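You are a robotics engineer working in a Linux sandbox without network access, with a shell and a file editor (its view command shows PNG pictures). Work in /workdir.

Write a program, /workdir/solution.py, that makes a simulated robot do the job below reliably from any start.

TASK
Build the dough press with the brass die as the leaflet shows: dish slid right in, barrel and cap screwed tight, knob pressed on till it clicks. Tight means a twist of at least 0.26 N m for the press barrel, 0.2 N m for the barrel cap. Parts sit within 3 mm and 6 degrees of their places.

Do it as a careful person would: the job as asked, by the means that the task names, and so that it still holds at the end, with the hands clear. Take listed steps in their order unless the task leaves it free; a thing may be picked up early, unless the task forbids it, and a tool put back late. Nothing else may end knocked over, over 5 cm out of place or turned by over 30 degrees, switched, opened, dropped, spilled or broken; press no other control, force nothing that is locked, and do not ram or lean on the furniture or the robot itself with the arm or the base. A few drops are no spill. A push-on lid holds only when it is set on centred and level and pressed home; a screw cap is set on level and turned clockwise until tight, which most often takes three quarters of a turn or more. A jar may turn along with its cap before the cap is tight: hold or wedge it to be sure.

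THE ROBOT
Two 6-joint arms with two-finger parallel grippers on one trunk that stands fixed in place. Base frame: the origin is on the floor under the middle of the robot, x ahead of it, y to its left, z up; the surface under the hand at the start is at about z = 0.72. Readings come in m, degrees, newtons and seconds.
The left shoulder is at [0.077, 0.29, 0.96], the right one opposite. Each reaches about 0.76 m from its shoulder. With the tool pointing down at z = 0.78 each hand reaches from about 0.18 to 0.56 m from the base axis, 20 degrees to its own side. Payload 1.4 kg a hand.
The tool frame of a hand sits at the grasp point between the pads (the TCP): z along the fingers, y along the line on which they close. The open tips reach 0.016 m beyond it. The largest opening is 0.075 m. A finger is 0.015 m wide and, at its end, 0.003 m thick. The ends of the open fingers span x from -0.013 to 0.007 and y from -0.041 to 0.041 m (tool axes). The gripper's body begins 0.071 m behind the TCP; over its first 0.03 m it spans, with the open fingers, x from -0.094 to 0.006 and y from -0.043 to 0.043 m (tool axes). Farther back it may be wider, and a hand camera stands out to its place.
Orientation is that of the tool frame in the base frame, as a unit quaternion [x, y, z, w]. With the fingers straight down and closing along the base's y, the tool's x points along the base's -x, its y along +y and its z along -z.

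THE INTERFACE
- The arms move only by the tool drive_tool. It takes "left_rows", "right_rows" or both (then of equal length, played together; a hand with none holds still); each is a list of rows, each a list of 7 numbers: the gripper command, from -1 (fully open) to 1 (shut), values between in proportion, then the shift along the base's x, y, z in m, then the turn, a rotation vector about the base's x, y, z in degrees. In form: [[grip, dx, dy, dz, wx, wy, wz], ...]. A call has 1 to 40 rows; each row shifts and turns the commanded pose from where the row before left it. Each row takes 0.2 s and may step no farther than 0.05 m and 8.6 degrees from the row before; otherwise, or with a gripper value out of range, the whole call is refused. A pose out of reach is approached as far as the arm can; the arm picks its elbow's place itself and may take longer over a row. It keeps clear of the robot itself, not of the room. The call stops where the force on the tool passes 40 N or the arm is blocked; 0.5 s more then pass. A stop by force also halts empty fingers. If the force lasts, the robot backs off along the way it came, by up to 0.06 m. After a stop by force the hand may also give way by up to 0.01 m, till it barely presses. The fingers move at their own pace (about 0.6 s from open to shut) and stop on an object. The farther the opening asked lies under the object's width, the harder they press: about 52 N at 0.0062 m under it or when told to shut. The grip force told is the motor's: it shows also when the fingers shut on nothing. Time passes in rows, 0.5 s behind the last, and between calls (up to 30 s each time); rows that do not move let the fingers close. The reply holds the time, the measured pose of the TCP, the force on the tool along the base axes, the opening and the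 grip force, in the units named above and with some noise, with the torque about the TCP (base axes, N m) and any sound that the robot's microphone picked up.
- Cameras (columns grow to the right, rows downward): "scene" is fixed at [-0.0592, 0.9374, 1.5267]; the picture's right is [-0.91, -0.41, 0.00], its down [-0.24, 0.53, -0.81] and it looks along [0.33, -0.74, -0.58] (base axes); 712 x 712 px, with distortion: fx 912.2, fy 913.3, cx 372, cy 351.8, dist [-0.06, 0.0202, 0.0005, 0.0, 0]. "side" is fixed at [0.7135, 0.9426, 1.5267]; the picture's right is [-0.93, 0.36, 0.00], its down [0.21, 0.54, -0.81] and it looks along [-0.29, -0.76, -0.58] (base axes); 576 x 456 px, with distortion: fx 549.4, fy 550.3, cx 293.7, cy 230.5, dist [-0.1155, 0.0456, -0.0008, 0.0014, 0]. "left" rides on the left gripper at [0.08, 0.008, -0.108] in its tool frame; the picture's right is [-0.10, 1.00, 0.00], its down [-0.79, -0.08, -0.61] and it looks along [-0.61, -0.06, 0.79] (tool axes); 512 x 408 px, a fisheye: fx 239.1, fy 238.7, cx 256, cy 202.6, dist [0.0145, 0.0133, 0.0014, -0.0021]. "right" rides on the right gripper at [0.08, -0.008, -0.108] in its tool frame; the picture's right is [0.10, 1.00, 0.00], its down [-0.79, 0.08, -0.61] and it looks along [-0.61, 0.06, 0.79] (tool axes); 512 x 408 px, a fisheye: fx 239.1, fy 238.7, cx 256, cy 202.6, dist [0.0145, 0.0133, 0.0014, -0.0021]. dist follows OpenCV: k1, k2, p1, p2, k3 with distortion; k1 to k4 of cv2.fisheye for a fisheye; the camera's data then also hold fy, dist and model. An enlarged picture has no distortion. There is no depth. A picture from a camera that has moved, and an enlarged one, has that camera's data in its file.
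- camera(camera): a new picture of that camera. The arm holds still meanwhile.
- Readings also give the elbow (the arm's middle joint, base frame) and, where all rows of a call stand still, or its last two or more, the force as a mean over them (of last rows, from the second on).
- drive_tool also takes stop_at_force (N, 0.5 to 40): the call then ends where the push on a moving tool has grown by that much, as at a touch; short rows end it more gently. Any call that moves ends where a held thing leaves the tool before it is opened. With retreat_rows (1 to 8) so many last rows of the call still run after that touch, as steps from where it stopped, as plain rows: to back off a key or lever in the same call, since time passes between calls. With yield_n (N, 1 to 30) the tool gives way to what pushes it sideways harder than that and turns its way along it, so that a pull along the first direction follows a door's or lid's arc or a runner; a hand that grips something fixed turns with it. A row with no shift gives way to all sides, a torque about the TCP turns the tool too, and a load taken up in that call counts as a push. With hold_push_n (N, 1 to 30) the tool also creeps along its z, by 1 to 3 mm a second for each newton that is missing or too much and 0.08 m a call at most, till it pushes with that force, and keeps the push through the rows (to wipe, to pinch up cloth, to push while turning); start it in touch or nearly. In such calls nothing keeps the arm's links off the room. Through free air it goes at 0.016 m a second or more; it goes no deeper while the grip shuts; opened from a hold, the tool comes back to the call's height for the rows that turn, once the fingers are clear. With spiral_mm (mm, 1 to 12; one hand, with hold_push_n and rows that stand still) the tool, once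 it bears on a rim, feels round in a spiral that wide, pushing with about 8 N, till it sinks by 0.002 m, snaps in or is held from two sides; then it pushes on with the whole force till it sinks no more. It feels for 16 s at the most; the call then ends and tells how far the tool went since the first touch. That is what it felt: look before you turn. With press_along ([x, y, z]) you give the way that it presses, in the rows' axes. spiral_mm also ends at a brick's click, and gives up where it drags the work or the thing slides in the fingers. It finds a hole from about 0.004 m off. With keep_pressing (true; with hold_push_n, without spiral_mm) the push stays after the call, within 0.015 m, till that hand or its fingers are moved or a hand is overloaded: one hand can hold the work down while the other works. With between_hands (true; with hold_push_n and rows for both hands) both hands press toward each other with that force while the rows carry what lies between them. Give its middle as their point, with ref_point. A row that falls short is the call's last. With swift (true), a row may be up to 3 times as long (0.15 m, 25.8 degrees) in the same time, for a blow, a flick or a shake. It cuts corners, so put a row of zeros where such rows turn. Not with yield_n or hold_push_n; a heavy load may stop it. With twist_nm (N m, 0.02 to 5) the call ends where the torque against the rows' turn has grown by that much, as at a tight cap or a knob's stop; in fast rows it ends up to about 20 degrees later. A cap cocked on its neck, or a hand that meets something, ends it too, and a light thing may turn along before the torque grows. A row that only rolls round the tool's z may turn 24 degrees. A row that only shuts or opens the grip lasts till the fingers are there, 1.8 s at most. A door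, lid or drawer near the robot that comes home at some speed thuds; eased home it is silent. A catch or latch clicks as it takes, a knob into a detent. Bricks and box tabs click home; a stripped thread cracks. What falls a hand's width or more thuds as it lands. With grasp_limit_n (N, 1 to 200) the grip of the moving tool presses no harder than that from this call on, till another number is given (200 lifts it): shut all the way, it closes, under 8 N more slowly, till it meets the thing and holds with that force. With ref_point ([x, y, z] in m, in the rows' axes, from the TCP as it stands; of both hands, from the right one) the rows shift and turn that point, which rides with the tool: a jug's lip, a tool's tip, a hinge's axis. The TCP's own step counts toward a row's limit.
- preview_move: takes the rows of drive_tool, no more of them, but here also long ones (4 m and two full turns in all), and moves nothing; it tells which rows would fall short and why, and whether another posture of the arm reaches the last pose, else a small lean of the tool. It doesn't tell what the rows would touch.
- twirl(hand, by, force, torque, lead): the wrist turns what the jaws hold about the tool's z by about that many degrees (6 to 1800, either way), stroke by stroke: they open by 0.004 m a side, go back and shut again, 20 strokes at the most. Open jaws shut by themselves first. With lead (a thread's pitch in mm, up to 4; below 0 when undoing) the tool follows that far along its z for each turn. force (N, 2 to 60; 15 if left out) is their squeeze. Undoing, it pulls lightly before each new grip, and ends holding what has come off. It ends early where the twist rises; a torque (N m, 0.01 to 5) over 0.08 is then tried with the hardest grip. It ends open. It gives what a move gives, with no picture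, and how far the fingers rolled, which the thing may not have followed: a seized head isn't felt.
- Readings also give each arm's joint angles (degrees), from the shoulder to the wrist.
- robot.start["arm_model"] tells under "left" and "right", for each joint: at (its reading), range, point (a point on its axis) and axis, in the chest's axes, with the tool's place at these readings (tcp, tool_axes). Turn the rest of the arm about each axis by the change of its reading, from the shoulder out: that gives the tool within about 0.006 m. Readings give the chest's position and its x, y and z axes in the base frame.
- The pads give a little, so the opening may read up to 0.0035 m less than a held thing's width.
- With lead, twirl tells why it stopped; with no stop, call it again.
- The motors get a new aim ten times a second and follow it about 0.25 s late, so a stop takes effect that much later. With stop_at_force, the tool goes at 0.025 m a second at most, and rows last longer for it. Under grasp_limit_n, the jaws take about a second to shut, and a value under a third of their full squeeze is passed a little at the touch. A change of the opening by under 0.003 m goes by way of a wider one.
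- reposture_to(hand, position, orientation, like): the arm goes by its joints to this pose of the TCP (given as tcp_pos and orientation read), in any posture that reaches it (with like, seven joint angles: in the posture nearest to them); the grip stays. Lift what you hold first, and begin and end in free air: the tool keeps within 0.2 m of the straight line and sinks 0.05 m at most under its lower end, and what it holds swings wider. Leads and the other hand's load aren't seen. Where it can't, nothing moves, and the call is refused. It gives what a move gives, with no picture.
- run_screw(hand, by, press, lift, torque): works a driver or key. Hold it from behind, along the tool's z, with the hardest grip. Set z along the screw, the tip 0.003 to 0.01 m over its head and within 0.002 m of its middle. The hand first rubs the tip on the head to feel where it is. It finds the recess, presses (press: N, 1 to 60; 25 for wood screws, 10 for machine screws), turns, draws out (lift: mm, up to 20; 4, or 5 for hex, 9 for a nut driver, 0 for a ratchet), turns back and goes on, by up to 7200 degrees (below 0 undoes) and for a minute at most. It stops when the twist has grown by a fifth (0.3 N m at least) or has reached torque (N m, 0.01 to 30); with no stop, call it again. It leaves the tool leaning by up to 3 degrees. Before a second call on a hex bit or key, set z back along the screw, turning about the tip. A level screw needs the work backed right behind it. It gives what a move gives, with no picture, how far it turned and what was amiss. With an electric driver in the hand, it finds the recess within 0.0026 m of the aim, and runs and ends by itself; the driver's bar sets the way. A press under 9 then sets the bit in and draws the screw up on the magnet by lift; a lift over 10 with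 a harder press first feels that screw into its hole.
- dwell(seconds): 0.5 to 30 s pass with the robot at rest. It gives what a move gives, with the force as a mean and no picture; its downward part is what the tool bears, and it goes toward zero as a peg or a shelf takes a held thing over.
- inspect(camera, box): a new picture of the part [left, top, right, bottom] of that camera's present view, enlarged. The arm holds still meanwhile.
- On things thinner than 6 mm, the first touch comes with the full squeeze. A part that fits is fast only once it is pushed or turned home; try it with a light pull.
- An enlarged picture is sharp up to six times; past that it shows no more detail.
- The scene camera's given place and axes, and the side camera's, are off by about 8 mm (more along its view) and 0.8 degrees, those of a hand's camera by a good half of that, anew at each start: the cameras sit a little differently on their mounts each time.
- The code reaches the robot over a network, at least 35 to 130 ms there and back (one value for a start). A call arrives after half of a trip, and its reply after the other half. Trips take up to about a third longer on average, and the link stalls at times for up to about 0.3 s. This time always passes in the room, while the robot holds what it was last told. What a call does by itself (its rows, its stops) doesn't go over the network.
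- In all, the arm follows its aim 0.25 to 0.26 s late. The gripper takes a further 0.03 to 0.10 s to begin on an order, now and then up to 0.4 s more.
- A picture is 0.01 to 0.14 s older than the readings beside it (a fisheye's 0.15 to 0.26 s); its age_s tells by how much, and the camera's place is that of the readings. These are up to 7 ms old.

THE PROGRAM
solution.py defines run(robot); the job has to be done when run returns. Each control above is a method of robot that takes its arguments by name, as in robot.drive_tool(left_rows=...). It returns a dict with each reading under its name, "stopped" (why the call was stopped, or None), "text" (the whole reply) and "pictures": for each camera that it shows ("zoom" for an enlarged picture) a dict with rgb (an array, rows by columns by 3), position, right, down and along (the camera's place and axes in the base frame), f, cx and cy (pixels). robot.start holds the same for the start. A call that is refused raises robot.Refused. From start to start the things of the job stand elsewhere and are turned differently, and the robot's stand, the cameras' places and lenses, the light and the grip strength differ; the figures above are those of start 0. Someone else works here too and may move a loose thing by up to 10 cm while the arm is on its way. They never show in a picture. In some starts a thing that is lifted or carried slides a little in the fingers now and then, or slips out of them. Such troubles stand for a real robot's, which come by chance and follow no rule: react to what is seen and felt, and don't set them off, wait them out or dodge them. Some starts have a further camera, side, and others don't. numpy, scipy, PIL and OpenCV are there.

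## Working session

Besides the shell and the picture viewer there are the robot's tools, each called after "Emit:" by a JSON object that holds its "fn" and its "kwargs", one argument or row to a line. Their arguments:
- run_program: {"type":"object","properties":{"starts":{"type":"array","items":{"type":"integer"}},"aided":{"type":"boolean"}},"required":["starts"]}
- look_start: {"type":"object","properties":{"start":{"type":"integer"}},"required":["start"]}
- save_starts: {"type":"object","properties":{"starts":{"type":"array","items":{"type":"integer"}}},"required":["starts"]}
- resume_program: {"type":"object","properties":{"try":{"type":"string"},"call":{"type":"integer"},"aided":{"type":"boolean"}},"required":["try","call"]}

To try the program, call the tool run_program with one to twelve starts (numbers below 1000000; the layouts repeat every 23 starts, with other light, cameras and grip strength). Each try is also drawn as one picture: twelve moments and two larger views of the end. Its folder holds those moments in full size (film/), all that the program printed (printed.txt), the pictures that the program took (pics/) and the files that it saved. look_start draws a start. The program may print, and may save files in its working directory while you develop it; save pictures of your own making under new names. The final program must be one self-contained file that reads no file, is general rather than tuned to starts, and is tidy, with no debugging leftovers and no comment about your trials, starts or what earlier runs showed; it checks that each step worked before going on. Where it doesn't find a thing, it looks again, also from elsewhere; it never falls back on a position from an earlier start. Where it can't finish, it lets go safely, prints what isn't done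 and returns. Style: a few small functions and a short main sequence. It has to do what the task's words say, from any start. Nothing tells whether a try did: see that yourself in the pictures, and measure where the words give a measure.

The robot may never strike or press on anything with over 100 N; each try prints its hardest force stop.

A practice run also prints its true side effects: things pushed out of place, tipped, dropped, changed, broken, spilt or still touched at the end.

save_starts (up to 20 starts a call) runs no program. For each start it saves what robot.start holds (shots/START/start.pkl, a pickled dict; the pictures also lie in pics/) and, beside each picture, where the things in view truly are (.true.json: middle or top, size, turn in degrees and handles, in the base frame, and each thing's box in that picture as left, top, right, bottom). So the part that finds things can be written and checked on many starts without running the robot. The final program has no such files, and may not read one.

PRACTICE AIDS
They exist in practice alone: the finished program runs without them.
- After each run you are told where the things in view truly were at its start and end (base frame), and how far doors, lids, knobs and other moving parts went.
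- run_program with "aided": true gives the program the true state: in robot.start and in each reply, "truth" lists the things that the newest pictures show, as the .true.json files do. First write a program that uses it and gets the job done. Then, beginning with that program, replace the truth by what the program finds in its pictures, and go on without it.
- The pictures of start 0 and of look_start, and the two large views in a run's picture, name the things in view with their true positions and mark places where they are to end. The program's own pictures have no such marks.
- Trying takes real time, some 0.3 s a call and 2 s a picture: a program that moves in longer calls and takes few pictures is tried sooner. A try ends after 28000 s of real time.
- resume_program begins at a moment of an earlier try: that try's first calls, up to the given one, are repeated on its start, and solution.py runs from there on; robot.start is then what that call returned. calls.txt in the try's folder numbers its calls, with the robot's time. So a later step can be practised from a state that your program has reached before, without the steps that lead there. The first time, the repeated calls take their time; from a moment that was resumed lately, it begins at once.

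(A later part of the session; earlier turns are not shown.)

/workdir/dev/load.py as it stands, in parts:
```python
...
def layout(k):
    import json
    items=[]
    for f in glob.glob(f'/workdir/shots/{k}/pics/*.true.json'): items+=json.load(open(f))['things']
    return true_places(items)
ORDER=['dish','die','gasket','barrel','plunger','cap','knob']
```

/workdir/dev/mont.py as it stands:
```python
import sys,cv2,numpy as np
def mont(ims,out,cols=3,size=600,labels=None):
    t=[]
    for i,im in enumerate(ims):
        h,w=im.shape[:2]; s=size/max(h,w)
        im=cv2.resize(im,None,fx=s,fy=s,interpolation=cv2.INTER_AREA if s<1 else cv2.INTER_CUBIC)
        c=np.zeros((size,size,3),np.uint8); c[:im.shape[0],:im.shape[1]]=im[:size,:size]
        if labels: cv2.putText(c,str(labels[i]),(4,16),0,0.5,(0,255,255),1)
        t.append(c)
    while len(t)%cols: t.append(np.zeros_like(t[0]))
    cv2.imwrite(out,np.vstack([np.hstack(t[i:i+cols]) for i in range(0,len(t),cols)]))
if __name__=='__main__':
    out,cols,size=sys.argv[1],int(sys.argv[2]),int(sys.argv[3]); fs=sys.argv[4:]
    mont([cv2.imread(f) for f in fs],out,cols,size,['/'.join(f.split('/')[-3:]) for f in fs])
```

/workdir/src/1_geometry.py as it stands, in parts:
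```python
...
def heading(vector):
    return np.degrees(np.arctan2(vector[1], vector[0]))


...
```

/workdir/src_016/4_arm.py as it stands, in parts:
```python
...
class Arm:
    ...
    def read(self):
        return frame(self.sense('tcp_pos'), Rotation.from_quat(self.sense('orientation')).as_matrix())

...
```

```bash
cd /workdir && ls; ls dev runs runs/016_start1 | head -120; cat dev/ed.py dev/sq.py dev/load.py dev/evalfit.py
```

```text
__pycache__
build.sh
dev
lay.py
pics
runs
shots
solution.py
src
src_016
src_old
start0
v
dev:
bad.py
base0.py
common.py
dbg.py
dims.py
dims2.py
e1.py
e2.py
e3.py
e4.py
e5.py
e6.py
e7.py
e8.py
e9.py
ed.py
errmodel.py
errmodel2.py
evalfit.py
fit0.py
load.py
meas.py
mont.py
plans.py
posefit.py
poses.pkl
show.py
showlog.py
sq.py
standfit.py
t.py
tips.py
tips2.py
vis.py

runs:
003_start4
004_start4
005_start0
006_start0
007_start0
007_start1
007_start2
007_start3
007_start4
007_start9
008_start4
009_start0
010_start0
011_start0
012_start0
013_start0
013_start1
013_start12
013_start17
013_start21
013_start4
014_start0
015_start0
016_start1
016_start2
016_start3
016_start4
016_start5
016_start6
016_start7
016_start8
017_start1
017_start2
017_start3

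runs/016_start1:
calls.txt
film
film.png
log.txt
pics
printed.txt
rec.pkl
solution.py
state_prep.pkl
def edit(p,*pairs):
    p='/workdir/'+p; s=open(p).read()
    for a,b in pairs:
        assert s.count(a)==1,(s.count(a),a)
        s=s.replace(a,b)
    open(p,'w').write(s)
def between(p,a,b,new):
    p='/workdir/'+p; s=open(p).read(); i=s.index(a); j=s.index(b,i) if b else len(s)
    open(p,'w').write(s[:i]+new+s[j:])
import sys,re
# sq.py run [from-text[@n] [max lines]] [-v]
a=sys.argv[1:]; verbose='-v' in a; a=[x for x in a if x!='-v']
out=[]
for l in open(f'/workdir/runs/{a[0]}/log.txt'):
    l=l.rstrip()
    m=re.match(r'\s+TRUE (\w+) \[(.*?)\] yaw (\S+) tilt (\S+) \[(.*?)\]',l)
    if m: out[-1]+=f" |{m[1][:3]} {[round(float(x)*1e3) for x in m[2].split(',')]} y{float(m[3]):.0f} t{m[4]}".replace(', ',','); continue
    if l.startswith('#'):
        if not verbose and not re.search('STOP|heard|push|spiral|reach',l): continue
        l=re.sub(r'\.\d(?=[,\]] ?[-\dF])','',l,count=3).replace(', ',',').replace("'",'').replace(',press_along: [0,0,-1]','').replace('the commanded pose is now the measured one','').replace('stopped in ','')[:190]
        l=re.sub(r'^(#\d+) \S+',r'\1',l)
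    l=re.sub(r'(?<=\S) +',' ',l).replace('[ ','[').replace(' ]',']').replace(' fit ',' ').replace(' share ',' ').replace('np.float64',''); l=re.sub(r' at \[.*?\]','',l).strip()
    l=re.sub(r'(\d)\.(?=[ \]])',r'\1',l); l=re.sub(r'-0(?=[ \]])','0',l); l=re.sub(r'(\.\d\d)\d+',r'\1',l)
    if l.startswith('height'):
        if verbose: out[-1]+=' h'+l[7:].replace(' lateral ','')
    elif l.startswith(('cost','->','worst','LOWERED')) and out: out[-1]+='; '+l.replace('LOWERED ','L')
    elif l.startswith('MOVED') and not verbose: pass
    else: out.append(l)
i=0
if len(a)>1:
    for key in a[1].split('>'):
        i=next((k for k,l in enumerate(out) if k>i and key in l),i)
print('\n'.join(out[i:i+(int(a[2]) if len(a)>2 else 60)]))
import pickle,sys,glob,os
sys.path.insert(0,'/workdir/dev')
from mont import mont
for _f in sorted(glob.glob('/workdir/src/[1-9]_*.py')): exec(compile(open(_f).read(),_f,'exec'))
np.set_printoptions(precision=2,suppress=True,linewidth=200)
def fake(k):
    class R: start=pickle.load(open(f'/workdir/shots/{k}/start.pkl','rb'))
    return R
def draw(view,thing,T,im=None):
    im=view.lens['rgb'][...,::-1].copy() if im is None else im
    for c,_,u,n in view.outlines(thing,T,6):
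        m,s=view.find_edges(c,u,n,3); ok=(abs(((m-u)*n).sum(1))<1)&(s>.06)
        for p,o in zip(u,ok):
            if np.abs(p).max()<5000: cv2.circle(im,(int(round(p[0]*16)),int(round(p[1]*16))),14,(0,255,0) if o else (255,0,255),-1,cv2.LINE_AA,4)
    return im
def load_rec(run):
    return pickle.load(open((glob.glob(f'/workdir/runs/{run}/rec.pkl')+glob.glob(f'/workdir/runs/{run}*/rec.pkl'))[0],'rb'))
def view_of(r): return View(dict(r['pic'],rgb=cv2.imdecode(r['jpg'],1)),r['pose'],r['wood'])
def mmdeg(v): return np.r_[v[:3]*1e3, np.degrees(v[3:])]
NAMES={'press stand':'stand','catch dish':'dish','stick die':'die','noodle die':'noodle die','press gasket':'gasket','gasket rest':'rest','press barrel':'barrel','press plunger':'plunger','barrel cap':'cap','palm knob':'knob','leaflet':'leaflet'}
def true_places(items):
    out={}
    for t in items:
        if t['name'] in NAMES:
            T=frame([*t['centre'][:2],t['foot_top_z'][0]],spin(t['yaw']))
            out[NAMES[t['name']]]=T@frame([0,-.0965,0],spin(90)) if t['name']=='leaflet' else T@frame([0,.005,0]) if t['name']=='press stand' else T
    return out
def layout(k):
    import json
    items=[]
    for f in glob.glob(f'/workdir/shots/{k}/pics/*.true.json'): items+=json.load(open(f))['things']
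    return true_places(items)
ORDER=['dish','die','gasket','barrel','plunger','cap','knob']
# evalfit.py RUNPREFIX names  -> refits the recorded close-up fits, and compares
exec(open('/workdir/dev/load.py').read())
import time
def items(prefix,names,tags=('take','put_on','slide_dish','check_home','search_press')):
    for d in sorted(glob.glob(f'/workdir/runs/{prefix}*')):
        R=load_rec(os.path.basename(d))
        for i,r in enumerate(R):
            if not r['tag'].startswith(tags): continue
            for f in r['fits']:
                if f['name'] in names: yield d.split('start')[1]+':'+str(i),r,f
def setup(r,f):
    v=view_of(r); v.clear=np.unpackbits(f['clear'])[:v.clear.size].reshape(v.clear.shape).astype(np.float32)
    th=THINGS.get(f['name']) or Thing(*f['thing'])
    if f.get('screens'): v.screens=f['screens']
    elif f['name']!='press':
        p=[g for g in r['fits'] if g['name']=='press']
        if p: v.screens=[(p[0]['out'][0],p[0]['thing'][0])]
    return v,th
if __name__=='__main__':
  for name in sys.argv[2].split(','):
    rows=[];t0=time.time();notes=[]
    for key,r,f in items(sys.argv[1],[name]):
        v,th=setup(r,f); p,s=v.fit(th,f['guess'],f['doubt']); d=mmdeg(offset(p,f['out'][0]))
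        rows.append((f['out'][1],s))
        if s<.6 or abs(s-f['out'][1])>.08 or norm(d[:3])>1.5: notes.append(f"{key} {f['out'][1]*100:.0f}>{s*100:.0f} d{norm(d[:3]):.0f}")
    rows=np.array(rows)
    if len(rows): print(name,len(rows),'old %.2f new %.2f'%tuple(rows.mean(0)),'%.2fs'%((time.time()-t0)/len(rows)),' | '.join(notes))
```

View /workdir/start0/pics/000_scene.png

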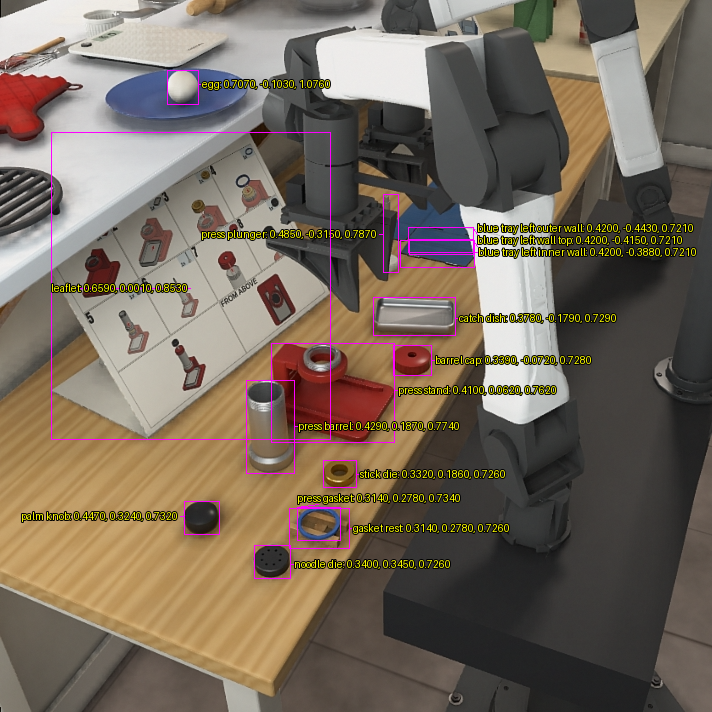

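```bash
cd /workdir && cat dev/t.py; cat dev/plans.py; cat > /tmp/l.py <<'E'
exec(open('/workdir/dev/load.py').read())
for k in range(23):
    L=layout(k)
    s=L.get('stand'); lf=L.get('leaflet')
    f=lambda T:'(%3d %4d %4d)'%(T[0,3]*1e3,T[1,3]*1e3,heading(T[:3,0]))
    g=lambda T:'(%3d %4d)'%(T[0,3]*1e3,T[1,3]*1e3)
    print(k,'st',f(s),'lf',f(lf) if lf is not None else None,'dish',f(L['dish']) if 'dish' in L else None,' '.join(n[:3]+g(L[n]) for n in ORDER[1:] if n in L))
E
python3 /tmp/l.py
```

```text
exec(open('/workdir/dev/evalfit.py').read().split("if __name__")[0])
ims=[];lab=[]
A=range(-200,201,20)
P=[rows('grey',A,(6,8),(15,21),(40,55)),rows('wood',A,(-8,0),(-20,0)),*(rows('wood',(222*s,240*s),(5,7),(25,35)) for s in (-1,1))]
def find_leaflet(view):
    spots=np.array(list(product(np.arange(.4,.8,.005),np.arange(-.3,.3,.015),[TABLE])))
    yaws=range(-24,25,4)
    scores=np.array([sum(w*view.shows(spots[:,None]+p@spin(y).T,c) for (p,c),w in zip(P,(1,1,.15,.15))) for y in yaws])
    k,i=np.unravel_index(scores.argmax(),scores.shape); return frame(spots[i],spin(yaws[k])),scores.max()
for d in sorted(glob.glob('/workdir/runs/016*')):
    R=load_rec(os.path.basename(d)); k=d.split('start')[1]; T=layout(int(k)); n=0
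    D=pickle.load(open(d+'/state_prep.pkl','rb')); G=D['bench']['places']['stand']@inv(T['stand'])
    for i,r in enumerate(R):
        if not r['tag'].startswith('survey') or r['pic'].get('model')!='fisheye' or not 10<i<36: continue
        v=view_of(r); a=D['arms'][int(r['pose'][1,3]<0)]; e=a['errors']; H=r['pose']@inv(a['mount']@frame(e[6:9],turn(e[9:12])))
        for h in hand_hulls(.004): v.cover(apply(H,h))
        t0=time.time(); p,s=find_leaflet(v); print(k,i,'%.2f'%s,mmdeg(offset(p,G@T['leaflet']))[[0,1,5]].round() if 'leaflet' in T else p[:2,3],'%.1fs'%(time.time()-t0),end=' | ')
    print()
exec(open('/workdir/dev/load.py').read())
import time
for k in (map(int,sys.argv[1:]) if sys.argv[1:] else range(23)):
    b=Bench(fake(k)); b.loose=layout(k); s=f'{k:2d} '; t=time.time()
    c,a,pose,hold=plan_dish(b); s+=f'dish {a.side[0]} c{c:.1f} {hold[0,3]*1e3:.0f},{hold[1,3]*1e3:.0f} l{np.degrees(np.arccos(-hold[2,2])):.0f}'
    del b.loose['dish']; b.built.append('dish')
    for n in ORDER[1:]:
        c,a,lean,y1,y2=plan_round(b,n); s+=f' | {n[:3]} {a.side[0]} c{c:.1f} l{lean} {y1-a.bearing(b.loose[n][:3,3]):.0f} {y2-a.bearing(b.stand()[:3,3]):.0f}'
        del b.loose[n]; b.built.append(n)
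    print(s,f'{time.time()-t:.0f}s')
0 st (414   62  -89) lf (563   16   -9) dish (378 -179  -71) die(332  186) gas(314  278) bar(429  187) plu(485 -315) cap(339  -72) kno(447  324)
1 st (484   26   85) lf (660 -107   11) dish (495 -300  -77) die(432  138) gas(508  229) bar(527  142) plu(420  -90) cap(445 -176) kno(687  228)
2 st (425    2 -103) lf (528  -79    0) dish (415 -295  -89) die(366  129) gas(352  224) bar(447  144) plu(425 -168) cap(330 -192) kno(493  277)
3 st (456   23    4) lf (575  -71    5) dish (376 -319  -55) die(325  117) gas(327  210) bar(491  170) plu(338   24) cap(395 -128) kno(448  277)
4 st (565  -30  -89) lf None dish (578 -276  124) die(475   88) gas(564  192) bar(633   93) plu(465 -360) cap(469 -158) kno(556  289)
5 st (493  -97  -91) lf (630 -131    3) dish (484 -360  -59) die(405   20) gas(385  120) bar(512   37) plu(516 -246) cap(430 -217) kno(529  213)
6 st (428    9   18) lf (611  -63   -3) dish (504 -294   -6) die(385  152) gas(455  241) bar(530  155) plu(522 -152) cap(404 -188) kno(685  246)
7 st (465  -30  -89) lf (633  -69  -14) dish (453 -332  -18) die(382   84) gas(417  167) bar(458   89) plu(477 -175) cap(374 -175) kno(564  195)
8 st (490   83  -89) lf None dish (479 -241 -127) die(444  239) gas(429  307) bar(521  233) plu(515  -53) cap(427  -71) kno(619  305)
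9 st (438  -53  -89) lf None dish (374 -307  -99) die(291  -24) gas(321  168) bar(436   80) plu(499 -332) cap(464 -205) kno(436  224)
10 st (498   66  -85) lf None dish (486 -209    9) die(432  196) gas(447  271) bar(570  209) plu(529  -73) cap(423  -96) kno(546  330)
11 st (587   19  -94) lf None dish (519 -274 -106) die(488  143) gas(477  214) bar(596  161) plu(436 -129) cap(522 -153) kno(654  265)
12 st (345   48  -83) lf (534   10   11) dish (402 -254 -115) die(282  166) gas(320  284) bar(434  229) plu(374 -102) cap(294  -87) kno(525  360)
13 st (481  118  -97) lf None dish (515 -193  -59) die(374  232) gas(394  327) bar(502  266) plu(550  -12) cap(416  -68) kno(557  398)
14 st (526    0  -82) lf None dish (478 -321  -71) die(445  148) gas(511  252) bar(579  124) plu(533 -130) cap(410 -167) kno(580  238)
15 st (523   38  -82) lf None dish (505 -226   71) die(446  150) gas(478  259) bar(570  201) plu(507  -94) cap(424 -115) kno(545  328)
16 st (499   -1  -94) lf None dish (464 -284   26) die(433  115) gas(417  188) bar(547  127) plu(529 -129) cap(445 -162) kno(531  254)
17 st (371  -12  103) lf (500  -56    2) dish (339 -331 -162) die(281  127) gas(323  219) bar(387  119) plu(380 -179) cap(299 -200) kno(414  248)
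18 st (348   70  -83) lf (523    6   -3) dish (336 -256   12) die(361  195) gas(344  265) bar(450  216) plu(383  -46) cap(283  -89) kno(494  320)
19 st (482  -16  -88) lf None dish (576 -314 -151) die(520  205) gas(422  180) bar(586  121) plu(538 -164) cap(452 -162) kno(576  314)
20 st (420  -15  -72) lf (542 -162   -3) dish (358 -335   26) die(432  128) gas(334  156) bar(515  125) plu(447 -210) cap(337 -180) kno(515  232)
21 st (477   22  -89) lf (591  -18   -1) dish (426 -283  -40) die(423  139) gas(465  281) bar(533  170) plu(515 -117) cap(400 -113) kno(607  245)
22 st (476    7  -78) lf None dish (425 -340   83) die(353  133) gas(490  273) bar(552  167) plu(435 -153) cap(350 -176) kno(654  251)
```

```bash
cd /workdir && for d in runs/016_start*; do echo $d $(grep -c '^#' $d/log.txt) "$(grep TROUBLE $d/log.txt | sort | uniq -c | sort -rn | head -4 | sed 's/ *\([0-9]*\) TROUBLE/\1/' | tr '\n' ';')"; grep MOVED $d/log.txt | awk '{gsub(/[][,]/,""); dx=$3-$10; dy=$4-$11; if (dx*dx+dy*dy>0.0004) print}' | head -4; done; cat runs/016_start2/printed.txt | head -20
```

```text
runs/016_start1 317 3 the dish does not go between the rails;1 the press is not where it was;1 the dish does not sit in the fingers as it should;
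   MOVED stand 0.489 0.028 0.762 83.0 @ 152 -> 0.489 0.075 0.762 51.0 tilt 0 @ 153
   MOVED die 0.432 0.138 0.726 -20.0 @ 152 -> 0.43 0.162 0.726 8.0 tilt 0 @ 153
runs/016_start2 224 2 the left hand did not get to its goal;1 the press is not where it was;1 the plunger is not where it was;
   MOVED stand 0.421 0.004 0.762 -103.0 @ 259 -> 0.404 -0.078 0.777 -71.0 tilt 18 @ 260
   MOVED dish 0.407 0.007 0.741 77.0 @ 259 -> 0.389 -0.076 0.757 109.0 tilt 18 @ 260
   MOVED die 0.426 0.003 0.808 -64.0 @ 259 -> 0.414 -0.09 0.82 -30.0 tilt 18 @ 260
   MOVED gasket 0.426 0.003 0.807 -109.0 @ 259 -> 0.414 -0.089 0.819 -77.0 tilt 18 @ 260
runs/016_start3 219 3 the barrel cannot be found;1 the barrel is not where it was;1 the barrel does not sit in the fingers as it should;
runs/016_start4 368 4 the die does not sit in the fingers as it should;1 the dish does not go between the rails;1 the die does not go into its place;
runs/016_start5 683 5 the plunger does not sit in the fingers as it should;2 the gasket does not go into its place;1 the plunger is not between the fingers;1 the dish is not where it was;
runs/016_start6 536 3 the cap cannot be found;2 the left hand did not get to its goal;1 the dish does not sit in the fingers as it should;1 the cap does not sit in its place;
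   MOVED stand 0.41 0.009 0.782 -22.0 @ 531 -> 0.322 0.008 0.78 -8.0 tilt 21 @ 532
   MOVED dish 0.405 -0.005 0.761 -22.0 @ 531 -> 0.313 -0.004 0.759 -8.0 tilt 21 @ 532
   MOVED die 0.412 0.015 0.827 149.0 @ 531 -> 0.34 0.011 0.822 162.0 tilt 21 @ 532
   MOVED gasket 0.412 0.015 0.826 -175.0 @ 531 -> 0.339 0.011 0.821 -160.0 tilt 21 @ 532
runs/016_start7 466 5 the cap does not sit in its place;
runs/016_start8 493 5 the cap does not sit in its place;1 the plunger does not sit in the fingers as it should;
n self.built}}
                                      ~~~~~~~~~^^^^^^
  File "solution.py", line 569, in home
    return self.stand() @ frame(seat(name))
           ~~~~~~~~~~^^
  File "solution.py", line 559, in stand
    return self.places['stand']
           ~~~~~~~~~~~^^^^^^^^^
KeyError: 'stand'
```

```bash
cd /workdir && python3 dev/sq.py 016_start5 "CHECKPOINT plunger" 70 | cut -c1-220; ls runs/016_start*/state_*
```

```text
keys ['stopped', 'text', 'time', 'left_tcp_pos', 'left_orientation', 'left_contact_force', 'left_wrist_torque', 'left_finger_gap', 'left_grasp_force', 'left_joint angles', 'left_elbow', 'right_tcp_pos', 'right_orientatio
== survey ['stand']
pic 1 press 0.36 moved [-26.4 -12.8 21.7 -0.6 0 -1]
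pic 1 press 0.36 moved [13.9 -11.9 -7.2 1.7 -1 2.8]
pic 1 press 0.33 moved [6.9 -3.7 -0.5 2.4 -0.1 -2.9]
pic 1 press 0.41 moved [13.8 -15.1 -9 0.8 0.2 -5]
pic 1 press 0.31 moved [9.2 -6.2 -3.3 2.6 -0.3 6.6]
pic 1 press 0.46 moved [8.2 -16.4 -10.7 1.5 3 12.1]
pic 1 press 0.46 moved [2.3 -14 -7.2 1.3 0 -0.9]
pic 1 press 0.39 moved [-3.6 -3.3 -0.6 2.7 4.8 -13.6]
pic 1 press 0.42 moved [11.3 -11.1 -6.2 1.5 0.1 -1.4]
pic 1 press 0.42 moved [13.5 -13.7 -8 1 -0.2 -3]
pic 1 press 0.41 moved [10.2 -15.8 -10.5 1 2.9 0.1]
pic 1 press 0.26 moved [-5.1 6.1 7.3 3.3 3.8 -2.3]
pic 1 press 0.34 moved [0.9 -23.8 18.7 0.8 -0.1 -1]
pic 1 press 0.46 moved [14.2 -14.5 -8.6 0.9 -0.4 10.1]
pic 1 press 0.46 moved [16 -14.3 -8.3 0.9 -1.7 -1.7]
pic 1 press 0.47 moved [11.7 -11.3 -6.3 1.5 0.1 -7.7]
pic 1 press 0.40 moved [7 -10.4 -5.6 1.7 2.2 19.3]
pic 1 press 0.66 moved [14.6 -16 -9.6 0.6 -0.3 14.2]
pic 1 press 0.66 moved [14.6 -16 -9.6 0.6 -0.2 -0.8]
pic 1 press 0.66 moved [14.6 -16 -9.6 0.6 -0.1 -15.8]
pic 1 press 0.35 moved [3.9 3.8 4.9 3.9 -0.8 -6]
pic 1 press 0.32 moved [8.8 -2.8 0.3 2.7 -1.7 3.2]
pic 1 press 0.36 moved [10.9 -7.7 -3.3 1.8 -1.1 5.6]
pic 1 press 0.39 moved [11.7 -10.9 -8 2.5 0.9 -7.1]
== calibrate
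pic 2 tips 0.66 moved [5.8 1.9 -6.5 -0.1 0 0.1]
pic 3 stand 0.69 moved [0.2 -3.9 -9.8 0 -1.2 -0.1] err [0.2 -3.9 -9.8]; worst 1.6
pic 4 tips 0.63 moved [-0.1 0.1 0 -0.1 -0.1 0]
pic 5 stand 0.83 moved [2.7 3.7 4.8 0.2 0.3 0.1] err [2.7 3.7 4.8]; worst 1.7
pic 6 stand 0.81 moved [4.4 -3.1 3.7 -0.1 0.5 0.3] err [4.4 -3.1 3.7]; worst 2.0
pic 7 stand 0.78 moved [-3.2 -0.8 0 -0.4 0.4 0.1] err [-3.2 -0.8 0]; worst 2.3
pic 8 stand 0.75 moved [0.6 -1.1 -0.9 -0.1 -0.3 -0.1] err [0.6 -1.1 -0.9]; worst 2.1
pic 9 tips 0.68 moved [3.3 -3.2 -3.5 -0.2 -0.1 0.2]
pic 10 stand 0.73 moved [-1.9 -10.1 -12.7 -2.5 2 2.8] err [-1.9 -10.1 -12.7]; worst 2.2
pic 11 tips 0.68 moved [0 0 0 -0.1 -0.1 0]
pic 12 stand 0.87 moved [-0.7 0.5 0.1 0.1 0.6 0.2] err [-0.7 0.5 0.1]; worst 2.2
pic 13 stand 0.67 moved [1.9 1.1 1.4 0 -0.1 0] err [1.9 1.1 1.4]; worst 2.2
pic 14 stand 0.87 moved [0.4 -0.8 0.2 0.3 0.1 0.1] err [0.4 -0.8 0.2]; worst 2.2
pic 15 stand 0.76 moved [0.5 -1.4 0.6 0 -0.1 0] err [0.5 -1.4 0.6]; worst 2.2
== survey
pic 17 dish 0.28 moved [20.9 1.5 1 0 0.2 2.4] err [57.6 574.5 1]
pic 17 dish 0.15 moved [19.7 6.1 1.8 0 0 -4.1] err [56.4 579.1 1.8]
pic 17 dish 0.17 moved [-11.9 -6.9 -1.3 0 0 0.1] err [24.8 566 -1.3]
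pic 17 dish 0.20 moved [-10.6 -9.5 -0.5 0 -0.1 -0.5] err [26.1 563.5 -0.5]
pic 17 dish 0.20 moved [-7.4 -11.9 -0.6 0 0 -1.4] err [29.3 561.1 -0.6]
pic 17 dish 0.18 moved [-4.6 -13.9 -0.3 0 0 -1.7] err [32.1 559.1 -0.3]
pic 17 dish 0.18 moved [-3.1 -15.6 0.8 0 -0.2 -1.7] err [33.6 557.3 0.8]
pic 17 dish 0.15 moved [-6.1 18.5 0.1 0 0 1.4] err [30.6 591.4 0.1]
pic 17 dish 0.15 moved [-8.7 16.2 -0.7 0 0 4] err [28 589.2 -0.7]
pic 17 dish 0.17 moved [-12.7 11.6 -0.8 0 0 2.9] err [23.9 584.6 -0.8]
pic 17 dish 0.18 moved [-14.1 7.8 -1.3 -0.1 0 3.7] err [22.6 580.7 -1.3]
pic 17 dish 0.17 moved [-15.8 2.8 -1.2 0 0 2] err [20.9 575.7 -1.2]
pic 18 dish 0.21 moved [3.9 26.7 -0.3 0 0 -5.2] err [-88.4 506.6 -0.3]
pic 18 dish 0.17 moved [1.8 1 0.5 0 0 3] err [-90.5 481 0.5]
pic 18 dish 0.13 moved [-6.2 26.1 1.1 0 0 -1.4] err [-98.5 506 1.1]
pic 18 dish 0.17 moved [4 4.3 0 0 0 -1.8] err [-88.3 484.2 0]
pic 18 dish 0.20 moved [-8.1 -15.7 -0.2 0 0 1.4] err [-100.4 464.3 -0.2]
pic 18 dish 0.11 moved [26.1 4.3 0.5 0 0.1 -2] err [-66.2 484.2 0.5]
pic 18 dish 0.20 moved [24.9 13.1 2.5 0 -0.1 -3.2] err [-67.5 493.1 2.5]
pic 18 dish 0.17 moved [22.3 21.2 0.9 0 0 -5.6] err [-70 501.1 0.9]
pic 18 dish 0.13 moved [26.7 7.4 0.4 0 0.1 -4] err [-65.6 487.4 0.4]
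pic 18 dish 0.18 moved [24.4 17.2 0.1 0 0.1 -4.3] err [-67.9 497.1 0.1]
pic 18 dish 0.18 moved [-13.2 26.4 -0.1 0 0 -1.8] err [-105.5 506.4 -0.1]
pic 18 dish 0.14 moved [5.8 24.6 0.8 0 -0.1 -0.4] err [-86.5 504.6 0.8]
pic 19 die 0.85 moved [4.7 -2 -0.6 0.3 0.2 0] err [-5.6 2 -0.6]
pic 20 gasket 0.52 moved [0.2 1.7 2.9 0.1 -0.1 0] err [-2.1 1.6 -9.1]
pic 21 gasket 0.12 moved [-1.5 0 0.2 0 0 0] err [-39.8 32.9 0.2]
pic 22 barrel 0.76 moved [6.2 -3.4 -3.7 -0.1 0.1 0] err [-3.1 1.5 -3.7]
runs/016_start1/state_prep.pkl
runs/016_start2/state_barrel.pkl
runs/016_start2/state_barrelon.pkl
runs/016_start2/state_die.pkl
runs/016_start2/state_dieon.pkl
runs/016_start2/state_dish.pkl
runs/016_start2/state_gasket.pkl
runs/016_start2/state_gasketon.pkl
runs/016_start2/state_prep.pkl
runs/016_start3/state_die.pkl
runs/016_start3/state_dieon.pkl
runs/016_start3/state_dish.pkl
runs/016_start3/state_gasket.pkl
runs/016_start3/state_gasketon.pkl
runs/016_start3/state_prep.pkl
runs/016_start4/state_dish.pkl
runs/016_start4/state_prep.pkl
runs/016_start5/state_barrel.pkl
runs/016_start5/state_barrelon.pkl
runs/016_start5/state_die.pkl
runs/016_start5/state_dieon.pkl
runs/016_start5/state_dish.pkl
runs/016_start5/state_gasket.pkl
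runs/016_start5/state_gasketon.pkl
runs/016_start5/state_prep.pkl
runs/016_start6/state_barrel.pkl
runs/016_start6/state_barrelon.pkl
runs/016_start6/state_capon.pkl
runs/016_start6/state_die.pkl
runs/016_start6/state_dieon.pkl
runs/016_start6/state_dish.pkl
runs/016_start6/state_gasket.pkl
runs/016_start6/state_gasketon.pkl
runs/016_start6/state_plunger.pkl
runs/016_start6/state_plungeron.pkl
runs/016_start6/state_prep.pkl
runs/016_start7/state_barrel.pkl
runs/016_start7/state_barrelon.pkl
runs/016_start7/state_capon.pkl
runs/016_start7/state_die.pkl
runs/016_start7/state_dieon.pkl
runs/016_start7/state_dish.pkl
runs/016_start7/state_gasket.pkl
runs/016_start7/state_gasketon.pkl
runs/016_start7/state_plunger.pkl
runs/016_start7/state_plungeron.pkl
runs/016_start7/state_prep.pkl
runs/016_start8/state_barrel.pkl
runs/016_start8/state_barrelon.pkl
runs/016_start8/state_capon.pkl
runs/016_start8/state_die.pkl
runs/016_start8/state_dieon.pkl
runs/016_start8/state_dish.pkl
runs/016_start8/state_gasket.pkl
runs/016_start8/state_gasketon.pkl
runs/016_start8/state_plunger.pkl
runs/016_start8/state_plungeron.pkl
runs/016_start8/state_prep.pkl
```

```bash
cd /workdir && python3 dev/sq.py 016_start7 "CHECKPOINT capon" 45 | cut -c1-200; echo; python3 dev/sq.py 016_start8 "CHECKPOINT capon" 300 | grep -A6 "check_home" | head -16 | cut -c1-200;  python3 dev/sq.py 016_start6 "CHECKPOINT capon" 40 | cut -c1-200
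```

```text
CHECKPOINT capon call 397
== screw cap
== plan_strokes cap; cost cap 2.5; -> [20, (84.63), (-15.36)]
#464 r n23 {twist_nm: 0.25} p [462,-37,907] F [0.5,0.1,0.1] T [0.0,0.05,-0.08] gap 54.4 53.6 STOP row 10 (right hand): the torque grew by the amount asked; row 10 (right hand): the to |sta [460,-30,76
== let_go
== check_home cap
pic 72 cap 0.95 moved [-1.8 -0.4 2.6 0.1 0.1 0] err [-1.8 -0.4 3.1]
TROUBLE the cap does not sit in its place
== clear_hands
== search_press cap
pic 73 cap 0.93 moved [-2.8 -1.6 -4.9 0.1 0.2 0] err [-2.8 -1.6 2.1]
== plan_round cap; cost cap 2.2; -> ['right', 'lean 25 yaw 113', (9.96)]
== take cap
pic 74 cap 0.95 moved [2.1 -1.2 0.2 0 0 0] err [-0.7 -2.7 2.3]
pic 75 cap 0.94 moved [0.6 1.1 0.5 0.3 -0.3 0] err [-0.2 -1.7 2.8]
== screw cap
== plan_strokes cap; cost cap 2.5; -> [20, (84.63), (-15.36)]
#488 r n11 {twist_nm: 0.25} p [460,-37,909] F [0.5,-1.1,0.7] T [0.05,-0.04,-0.2] gap 54.1 54.0 STOP row 2 (right hand): the torque grew by the amount asked; row 2 (right hand): the to |sta [460,-30,76
== let_go
== check_home cap
pic 76 cap 0.96 moved [-1.8 -0.5 2.3 0.1 -0.1 0] err [-1.8 -0.5 2.8]
TROUBLE the cap does not sit in its place
== clear_hands
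== search_press cap
pic 77 cap 0.95 moved [-2 -2.3 -4.5 0.2 0.1 0] err [-2 -2.3 2.5]
== plan_round cap; cost cap 2.2; -> ['right', 'lean 25 yaw 133', (-9.91)]
== take cap
pic 78 cap 0.90 moved [1.3 0.2 -0.2 0.1 0.1 0] err [-0.7 -2.1 2.3]
pic 79 cap 0.86 moved [-0.8 1.8 0.3 0.2 0 0] err [-1.5 -0.2 2.6]
== screw cap
== plan_strokes cap; cost cap 2.5; -> [20, (84.63), (-15.36)]
#510 r n14 {twist_nm: 0.25} p [459,-39,908] F [0.3,0.5,-0.6] T [0.01,0.16,-0.24] gap 53.6 51.9 STOP row 2 (right hand): the torque grew by the amount asked; row 2 (right hand): the to |sta [460,-30,76
== let_go
== check_home cap
pic 80 cap 0.93 moved [-1.7 -0.6 2.4 0.2 0.1 0] err [-1.7 -0.6 2.9]
TROUBLE the cap does not sit in its place
== clear_hands
== search_press cap
pic 81 cap 0.96 moved [-2.4 -2.2 -4.3 0.1 0.2 0] err [-2.4 -2.2 2.7]
== plan_round cap; cost cap 2.2; -> ['right', 'lean 25 yaw 133', (-9.94)]
== take cap
pic 82 cap 0.91 moved [1.6 0.1 -0.1 0.1 0 0] err [-0.8 -2.1 2.6]
pic 83 cap 0.87 moved [-0.1 0.7 0.1 0.3 0 0] err [-0.9 -1.4 2.7]
== screw cap
== plan_strokes cap; cost cap 2.5; -> [20, (84.63), (-15.36)]

== check_home cap
pic 71 cap 0.96 moved [-2.5 -0.6 1.6 -0.2 0 0] err [-2.5 -1.5 2.1]
TROUBLE the cap does not sit in its place
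== clear_hands
== search_press cap
pic 72 cap 0.95 moved [-3.2 0 -5 -0.4 0 0] err [-3.2 -0.9 2]
== plan_round cap; cost cap 2.2; -> ['left', 'lean 25 yaw 83', (-19.84)]
--
== check_home cap
pic 75 cap 0.97 moved [-2.5 -0.9 1.7 -0.1 0 0] err [-2.5 -1.8 2.2]
TROUBLE the cap does not sit in its place
== clear_hands
== search_press cap
pic 76 cap 0.95 moved [-3.2 -0.9 -4.8 -0.2 -0.1 0] err [-3.2 -1.8 2.2]
== plan_round cap; cost cap 2.3; -> ['left', 'lean 25 yaw 103', (-39.75)]
--
CHECKPOINT capon call 427
== screw cap
== plan_strokes cap; cost cap 2.4; -> [20, (88.97), (-11.02)]
#491 r n23 {twist_nm: 0.25} p [429,11,913] F [-0.8,-0.2,0.5] T [0.01,-0.02,-0.19] gap 53.9 54.3 STOP row 9 (right hand): the torque grew by the amount asked; row 9 (right hand): the t |sta [430,5,762]
STRIP TEST |cap [417,11,902] y-112 t0 |sta [417,6,762] y-1 t0 |bar [417,11,850] y-67 t0
== let_go
== check_home cap
pic 71 cap 0.13 moved [-1.1 2.3 1.2 1.5 0 0] err [-1.1 2.3 1.7]
TROUBLE the cap does not sit in its place
== clear_hands
== search_press cap
pic 72 cap 0.92 moved [-12.8 4.4 -5.8 -0.3 -0.2 0] err [-12.7 4.4 1.2]
== plan_round cap; cost cap 1.5; -> ['left', 'lean 25 yaw -36', (-19.44)]
== take cap
pic 73 cap 0.92 moved [-0.4 -0.6 0.2 -0.2 -0.2 0] err [-13.1 3.8 1.5]
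pic 74 cap 0.87 moved [1 1 0 -0.4 -0.4 0] err [-12 4.9 1.5]
== put_on
TROUBLE the left hand did not get to its goal
== clear_hands
== set_down
TROUBLE the left hand did not get to its goal; L153.0
== let_go
#544 l n2 p [441,-6,871] F [-1.5,2.2,2.5] T [-0.08,-0.06,0.05] gap 64.8 0.1 STOP row 1 (left hand): the force on the tool passed its limit at 40 N (the readings are from after the sto
== search_press cap
pic 75 cap 0.19 moved [0 0.3 0.7 -1.4 1.7 0] err [90.4 0.1 22.7]
== survey ['cap']
pic 77 cap 0.20 moved [-3.6 -7.4 -0.2 0 0 0] err [-3.2 49.7 -159.4]
pic 78 cap 0.22 moved [-4.2 0.9 -0.2 0 0 0] err [-12.8 -53 -159.3]
== survey ['cap']
pic 80 cap 0.26 moved [-7.7 -9.8 -0.2 0.1 0 0] err [-3.3 48.3 -159.4]
pic 81 cap 0.24 moved [-11.3 -14.9 -0.8 0 0 0] err [-46 70.2 -160]
== survey ['cap']
pic 83 cap 0.16 moved [-17.7 7.3 -0.4 0 -0.1 0] err [-32.4 -59.6 -160.5]
pic 84 cap 0.11 moved [3.7 -0.2 0 0 0 0] err [4.1 -10.1 -160.2]
== survey ['cap']
pic 86 cap 0.26 moved [-15.7 -12 1.1 0 -0.1 0] err [-13.3 45.1 -159.1]
pic 87 cap 0.18 moved [1 -17.2 1.2 0 0 0] err [-17.6 75.9 -158.9]
== survey ['cap']
pic 89 cap 0.20 moved [-12.9 8.8 0.4 0 0 0] err [-37.5 -63.1 -159.8]
pic 90 cap 0.26 moved [-0.7 -1.8 -0.1 0 0 0] err [379.6 -361.8 -160.2]
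```

```bash
cd /workdir && python3 dev/sq.py 016_start2 "CHECKPOINT barrel call>plan_round" 40 -v | cut -c1-230; echo;  python3 dev/sq.py 016_start3 "CHECKPOINT gasket call>plan_round" 26 -v | cut -c1-230
```

```text
== plan_round plunger; cost plunger 1.1; -> ['left', 'lean 30 yaw -51', (12.94)]
== take plunger
MOVED stand [0.42, 0.00, 0.76] -103.0 @ 259 -> [0.40, -0.07, 0.77] -71.0 tilt 18 @ 260
MOVED dish [0.40, 0.00, 0.74] 77.0 @ 259 -> [0.38, -0.07, 0.75] 109.0 tilt 18 @ 260
MOVED die [0.42, 0.00, 0.80] -64.0 @ 259 -> [0.41, -0.09, 0.82] -30.0 tilt 18 @ 260
MOVED gasket [0.42, 0.00, 0.80] -109.0 @ 259 -> [0.41, -0.08, 0.81] -77.0 tilt 18 @ 260
MOVED barrel [0.42, 0.00, 0.85] 134.0 @ 259 -> [0.41, -0.10, 0.86] 168.0 tilt 18 @ 260
#260 l n12 p [407,-113,915] F [-2.4,4.5,13.2] T [0.55,-0.2,0.14] gap 45.6 51.0 head pan,tilt: [0.9,62.6]
TROUBLE the left hand did not get to its goal
== clear_hands
#261 l n5 p [406,-112,917] F [-3.7,8.3,3.1] T [0.15,-0.37,0.13] gap 45.6 50.8 head pan,tilt: [0.9,62.6]
== plan_round plunger; cost plunger 1.1; -> ['left', 'lean 30 yaw -51', (12.94)]
== take plunger
MOVED stand [0.40, -0.07, 0.77] -71.0 @ 261 -> [0.40, -0.09, 0.78] -68.0 tilt 28 @ 262
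MOVED dish [0.38, -0.07, 0.75] 109.0 @ 261 -> [0.39, -0.08, 0.76] 113.0 tilt 28 @ 262
MOVED die [0.41, -0.09, 0.82] -30.0 @ 261 -> [0.42, -0.11, 0.82] -25.0 tilt 28 @ 262
MOVED gasket [0.41, -0.08, 0.81] -77.0 @ 261 -> [0.42, -0.11, 0.82] -74.0 tilt 28 @ 262
MOVED barrel [0.41, -0.10, 0.86] 168.0 @ 261 -> [0.42, -0.12, 0.86] 172.0 tilt 28 @ 262
#262 l n4 p [421,-147,913] F [-4.2,7.8,8.6] T [1.0,-0.65,0.34] gap 46.3 51.1 head pan,tilt: [0.9,62.6]
pic 60 plunger 0.42 moved [-1.7 -10.8 0 -0.3 0.5 0] err [-9.2 -104 -3.3]
TROUBLE the plunger is not where it was
== clear_hands
#264 l n5 p [420,-146,915] F [-0.4,5.9,2.9] T [0.49,-0.64,0.13] gap 46.3 50.7 head pan,tilt: [0.9,62.6]
== search_press plunger
MOVED stand [0.40, -0.09, 0.78] -68.0 @ 264 -> [0.40, -0.07, 0.76] -73.0 tilt 0 @ 265
MOVED dish [0.39, -0.08, 0.76] 113.0 @ 264 -> [0.38, -0.08, 0.74] 107.0 tilt 0 @ 265
MOVED die [0.42, -0.11, 0.82] -25.0 @ 264 -> [0.40, -0.07, 0.80] -33.0 tilt 0 @ 265
MOVED gasket [0.42, -0.11, 0.82] -74.0 @ 264 -> [0.40, -0.07, 0.80] -78.0 tilt 0 @ 265
MOVED barrel [0.42, -0.12, 0.86] 172.0 @ 264 -> [0.40, -0.07, 0.85] 164.0 tilt 0 @ 265
#265 l n10 p [343,-5,969] F [1.5,-0.3,0.8] T [-0.01,-0.01,0.01] gap 75.0 0.0 head pan,tilt: [0.9,62.6]
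TROUBLE the left hand did not get to its goal
== clear_hands
== search_press plunger
#266 l n4 p [361,33,966] F [-1.2,0.9,-0.6] T [0.01,0.02,-0.04] gap 75.0 0.0 head pan,tilt: [0.9,62.6]
pic 61 plunger 0.26 moved [-0.4 0 -0.3 -0.6 0.2 0] err [-18.6 94.4 93.7]
== survey ['plunger']
#268 l n4 p [356,72,968] F [1.9,-2.9,1.2] T [0.04,0.02,0.03] gap 4.4 0.1 head pan,tilt: [0.9,62.6]
pic 63 plunger 0.13 moved [-14.2 -1.1 -0.1 0 0 0] err [-197.4 116.4 -1.3]
pic 64 plunger 0.43 moved [1.2 -2 -0.4 0 -0.2 0] err [-10.9 -76.4 -1.6]
== survey ['plunger']

== plan_round barrel; cost barrel 0.4; -> ['left', 'lean 20 yaw -18', (-17.73)]
== take barrel
#169 l n11 p [477,177,834] F [-1.9,0.4,-0.8] T [-0.01,0.02,0.02] gap 69.1 0.0
pic 52 barrel 0.83 moved [-1.9 0.6 -0.7 0.1 0.6 0] err [2.2 1 -2.2]
#171 l n8 p [485,176,793] F [0.3,-0.6,0.0] T [0.03,0.02,0.01] gap 69.1 0.1
#172 l n3 p [483,178,790] F [-1.6,0.6,0.0] T [0.0,0.0,0.01] gap 69.1 0.2
#173 l n3 p [483,178,789] F [0.1,-1.5,-0.5] T [0.03,0.03,0.02] gap 69.1 0.0
#174 l n3 p [482,178,788] F [-0.7,-0.4,-1.3] T [0.05,-0.04,0.0] gap 69.1 0.1
#175 l n3 p [481,178,790] F [0.1,0.6,-1.0] T [0.0,0.01,0.0] gap 69.1 0.0
pic 53 barrel 0.88 moved [-0.2 -1 0.8 0 0.6 0] err [2.1 0 -1.4]
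#177 l n4 p [487,175,783] F [-1.7,0.9,0.2] T [0.01,-0.03,0.01] gap 69.1 0.0
#178 l n3 p [487,175,779] F [-0.7,-0.7,1.0] T [0.03,-0.02,-0.01] gap 69.1 0.1
#179 l n3 p [486,175,779] F [-0.1,-0.1,0.7] T [0.01,-0.05,0.01] gap 69.1 0.1
#180 l n3 p [485,176,778] F [-0.2,0.3,-0.4] T [-0.02,-0.03,0.0] gap 69.1 0.1
#181 l n3 p [485,176,778] F [-0.5,-0.3,1.1] T [-0.01,-0.02,0.02] gap 69.1 0.0
#182 l n3 {grasp_limit_n: 50} p [484,175,777] F [0.1,-0.2,0.5] T [-0.06,-0.05,0.01] gap 46.4 49.9
#183 l n6 p [477,178,791] F [0.4,-0.2,-2.6] T [-0.03,0.01,0.05] gap 46.4 50.1
== put_on
#184 l n12 p [452,37,910] F [-2.1,1.8,-1.4] T [0.07,0.05,0.03] gap 46.1 48.9
pic 54 barrel 0.10 moved [0.7 4.9 -0.9 -2.4 0.8 0] err [24.4 -8.9 56]
TROUBLE the barrel does not sit in the fingers as it should
== clear_hands
== set_down
#186 l n12 p [496,169,815] F [-0.3,0.0,2.1] T [0.03,0.09,-0.01] gap 45.6 47.0 h39.2[13.3 -12.6]
#187 l n6 p [491,176,812] F [-1.7,-0.3,0.6] T [-0.06,-0.02,0.0] gap 45.6 47.5 h34.0[5.5 -2.1]
#188 l n4 p [483,180,807] F [-0.3,-0.7,-0.2] T [-0.07,-0.07,0.0] gap 45.4 46.6 h29.1[-3.2 2.8]
```

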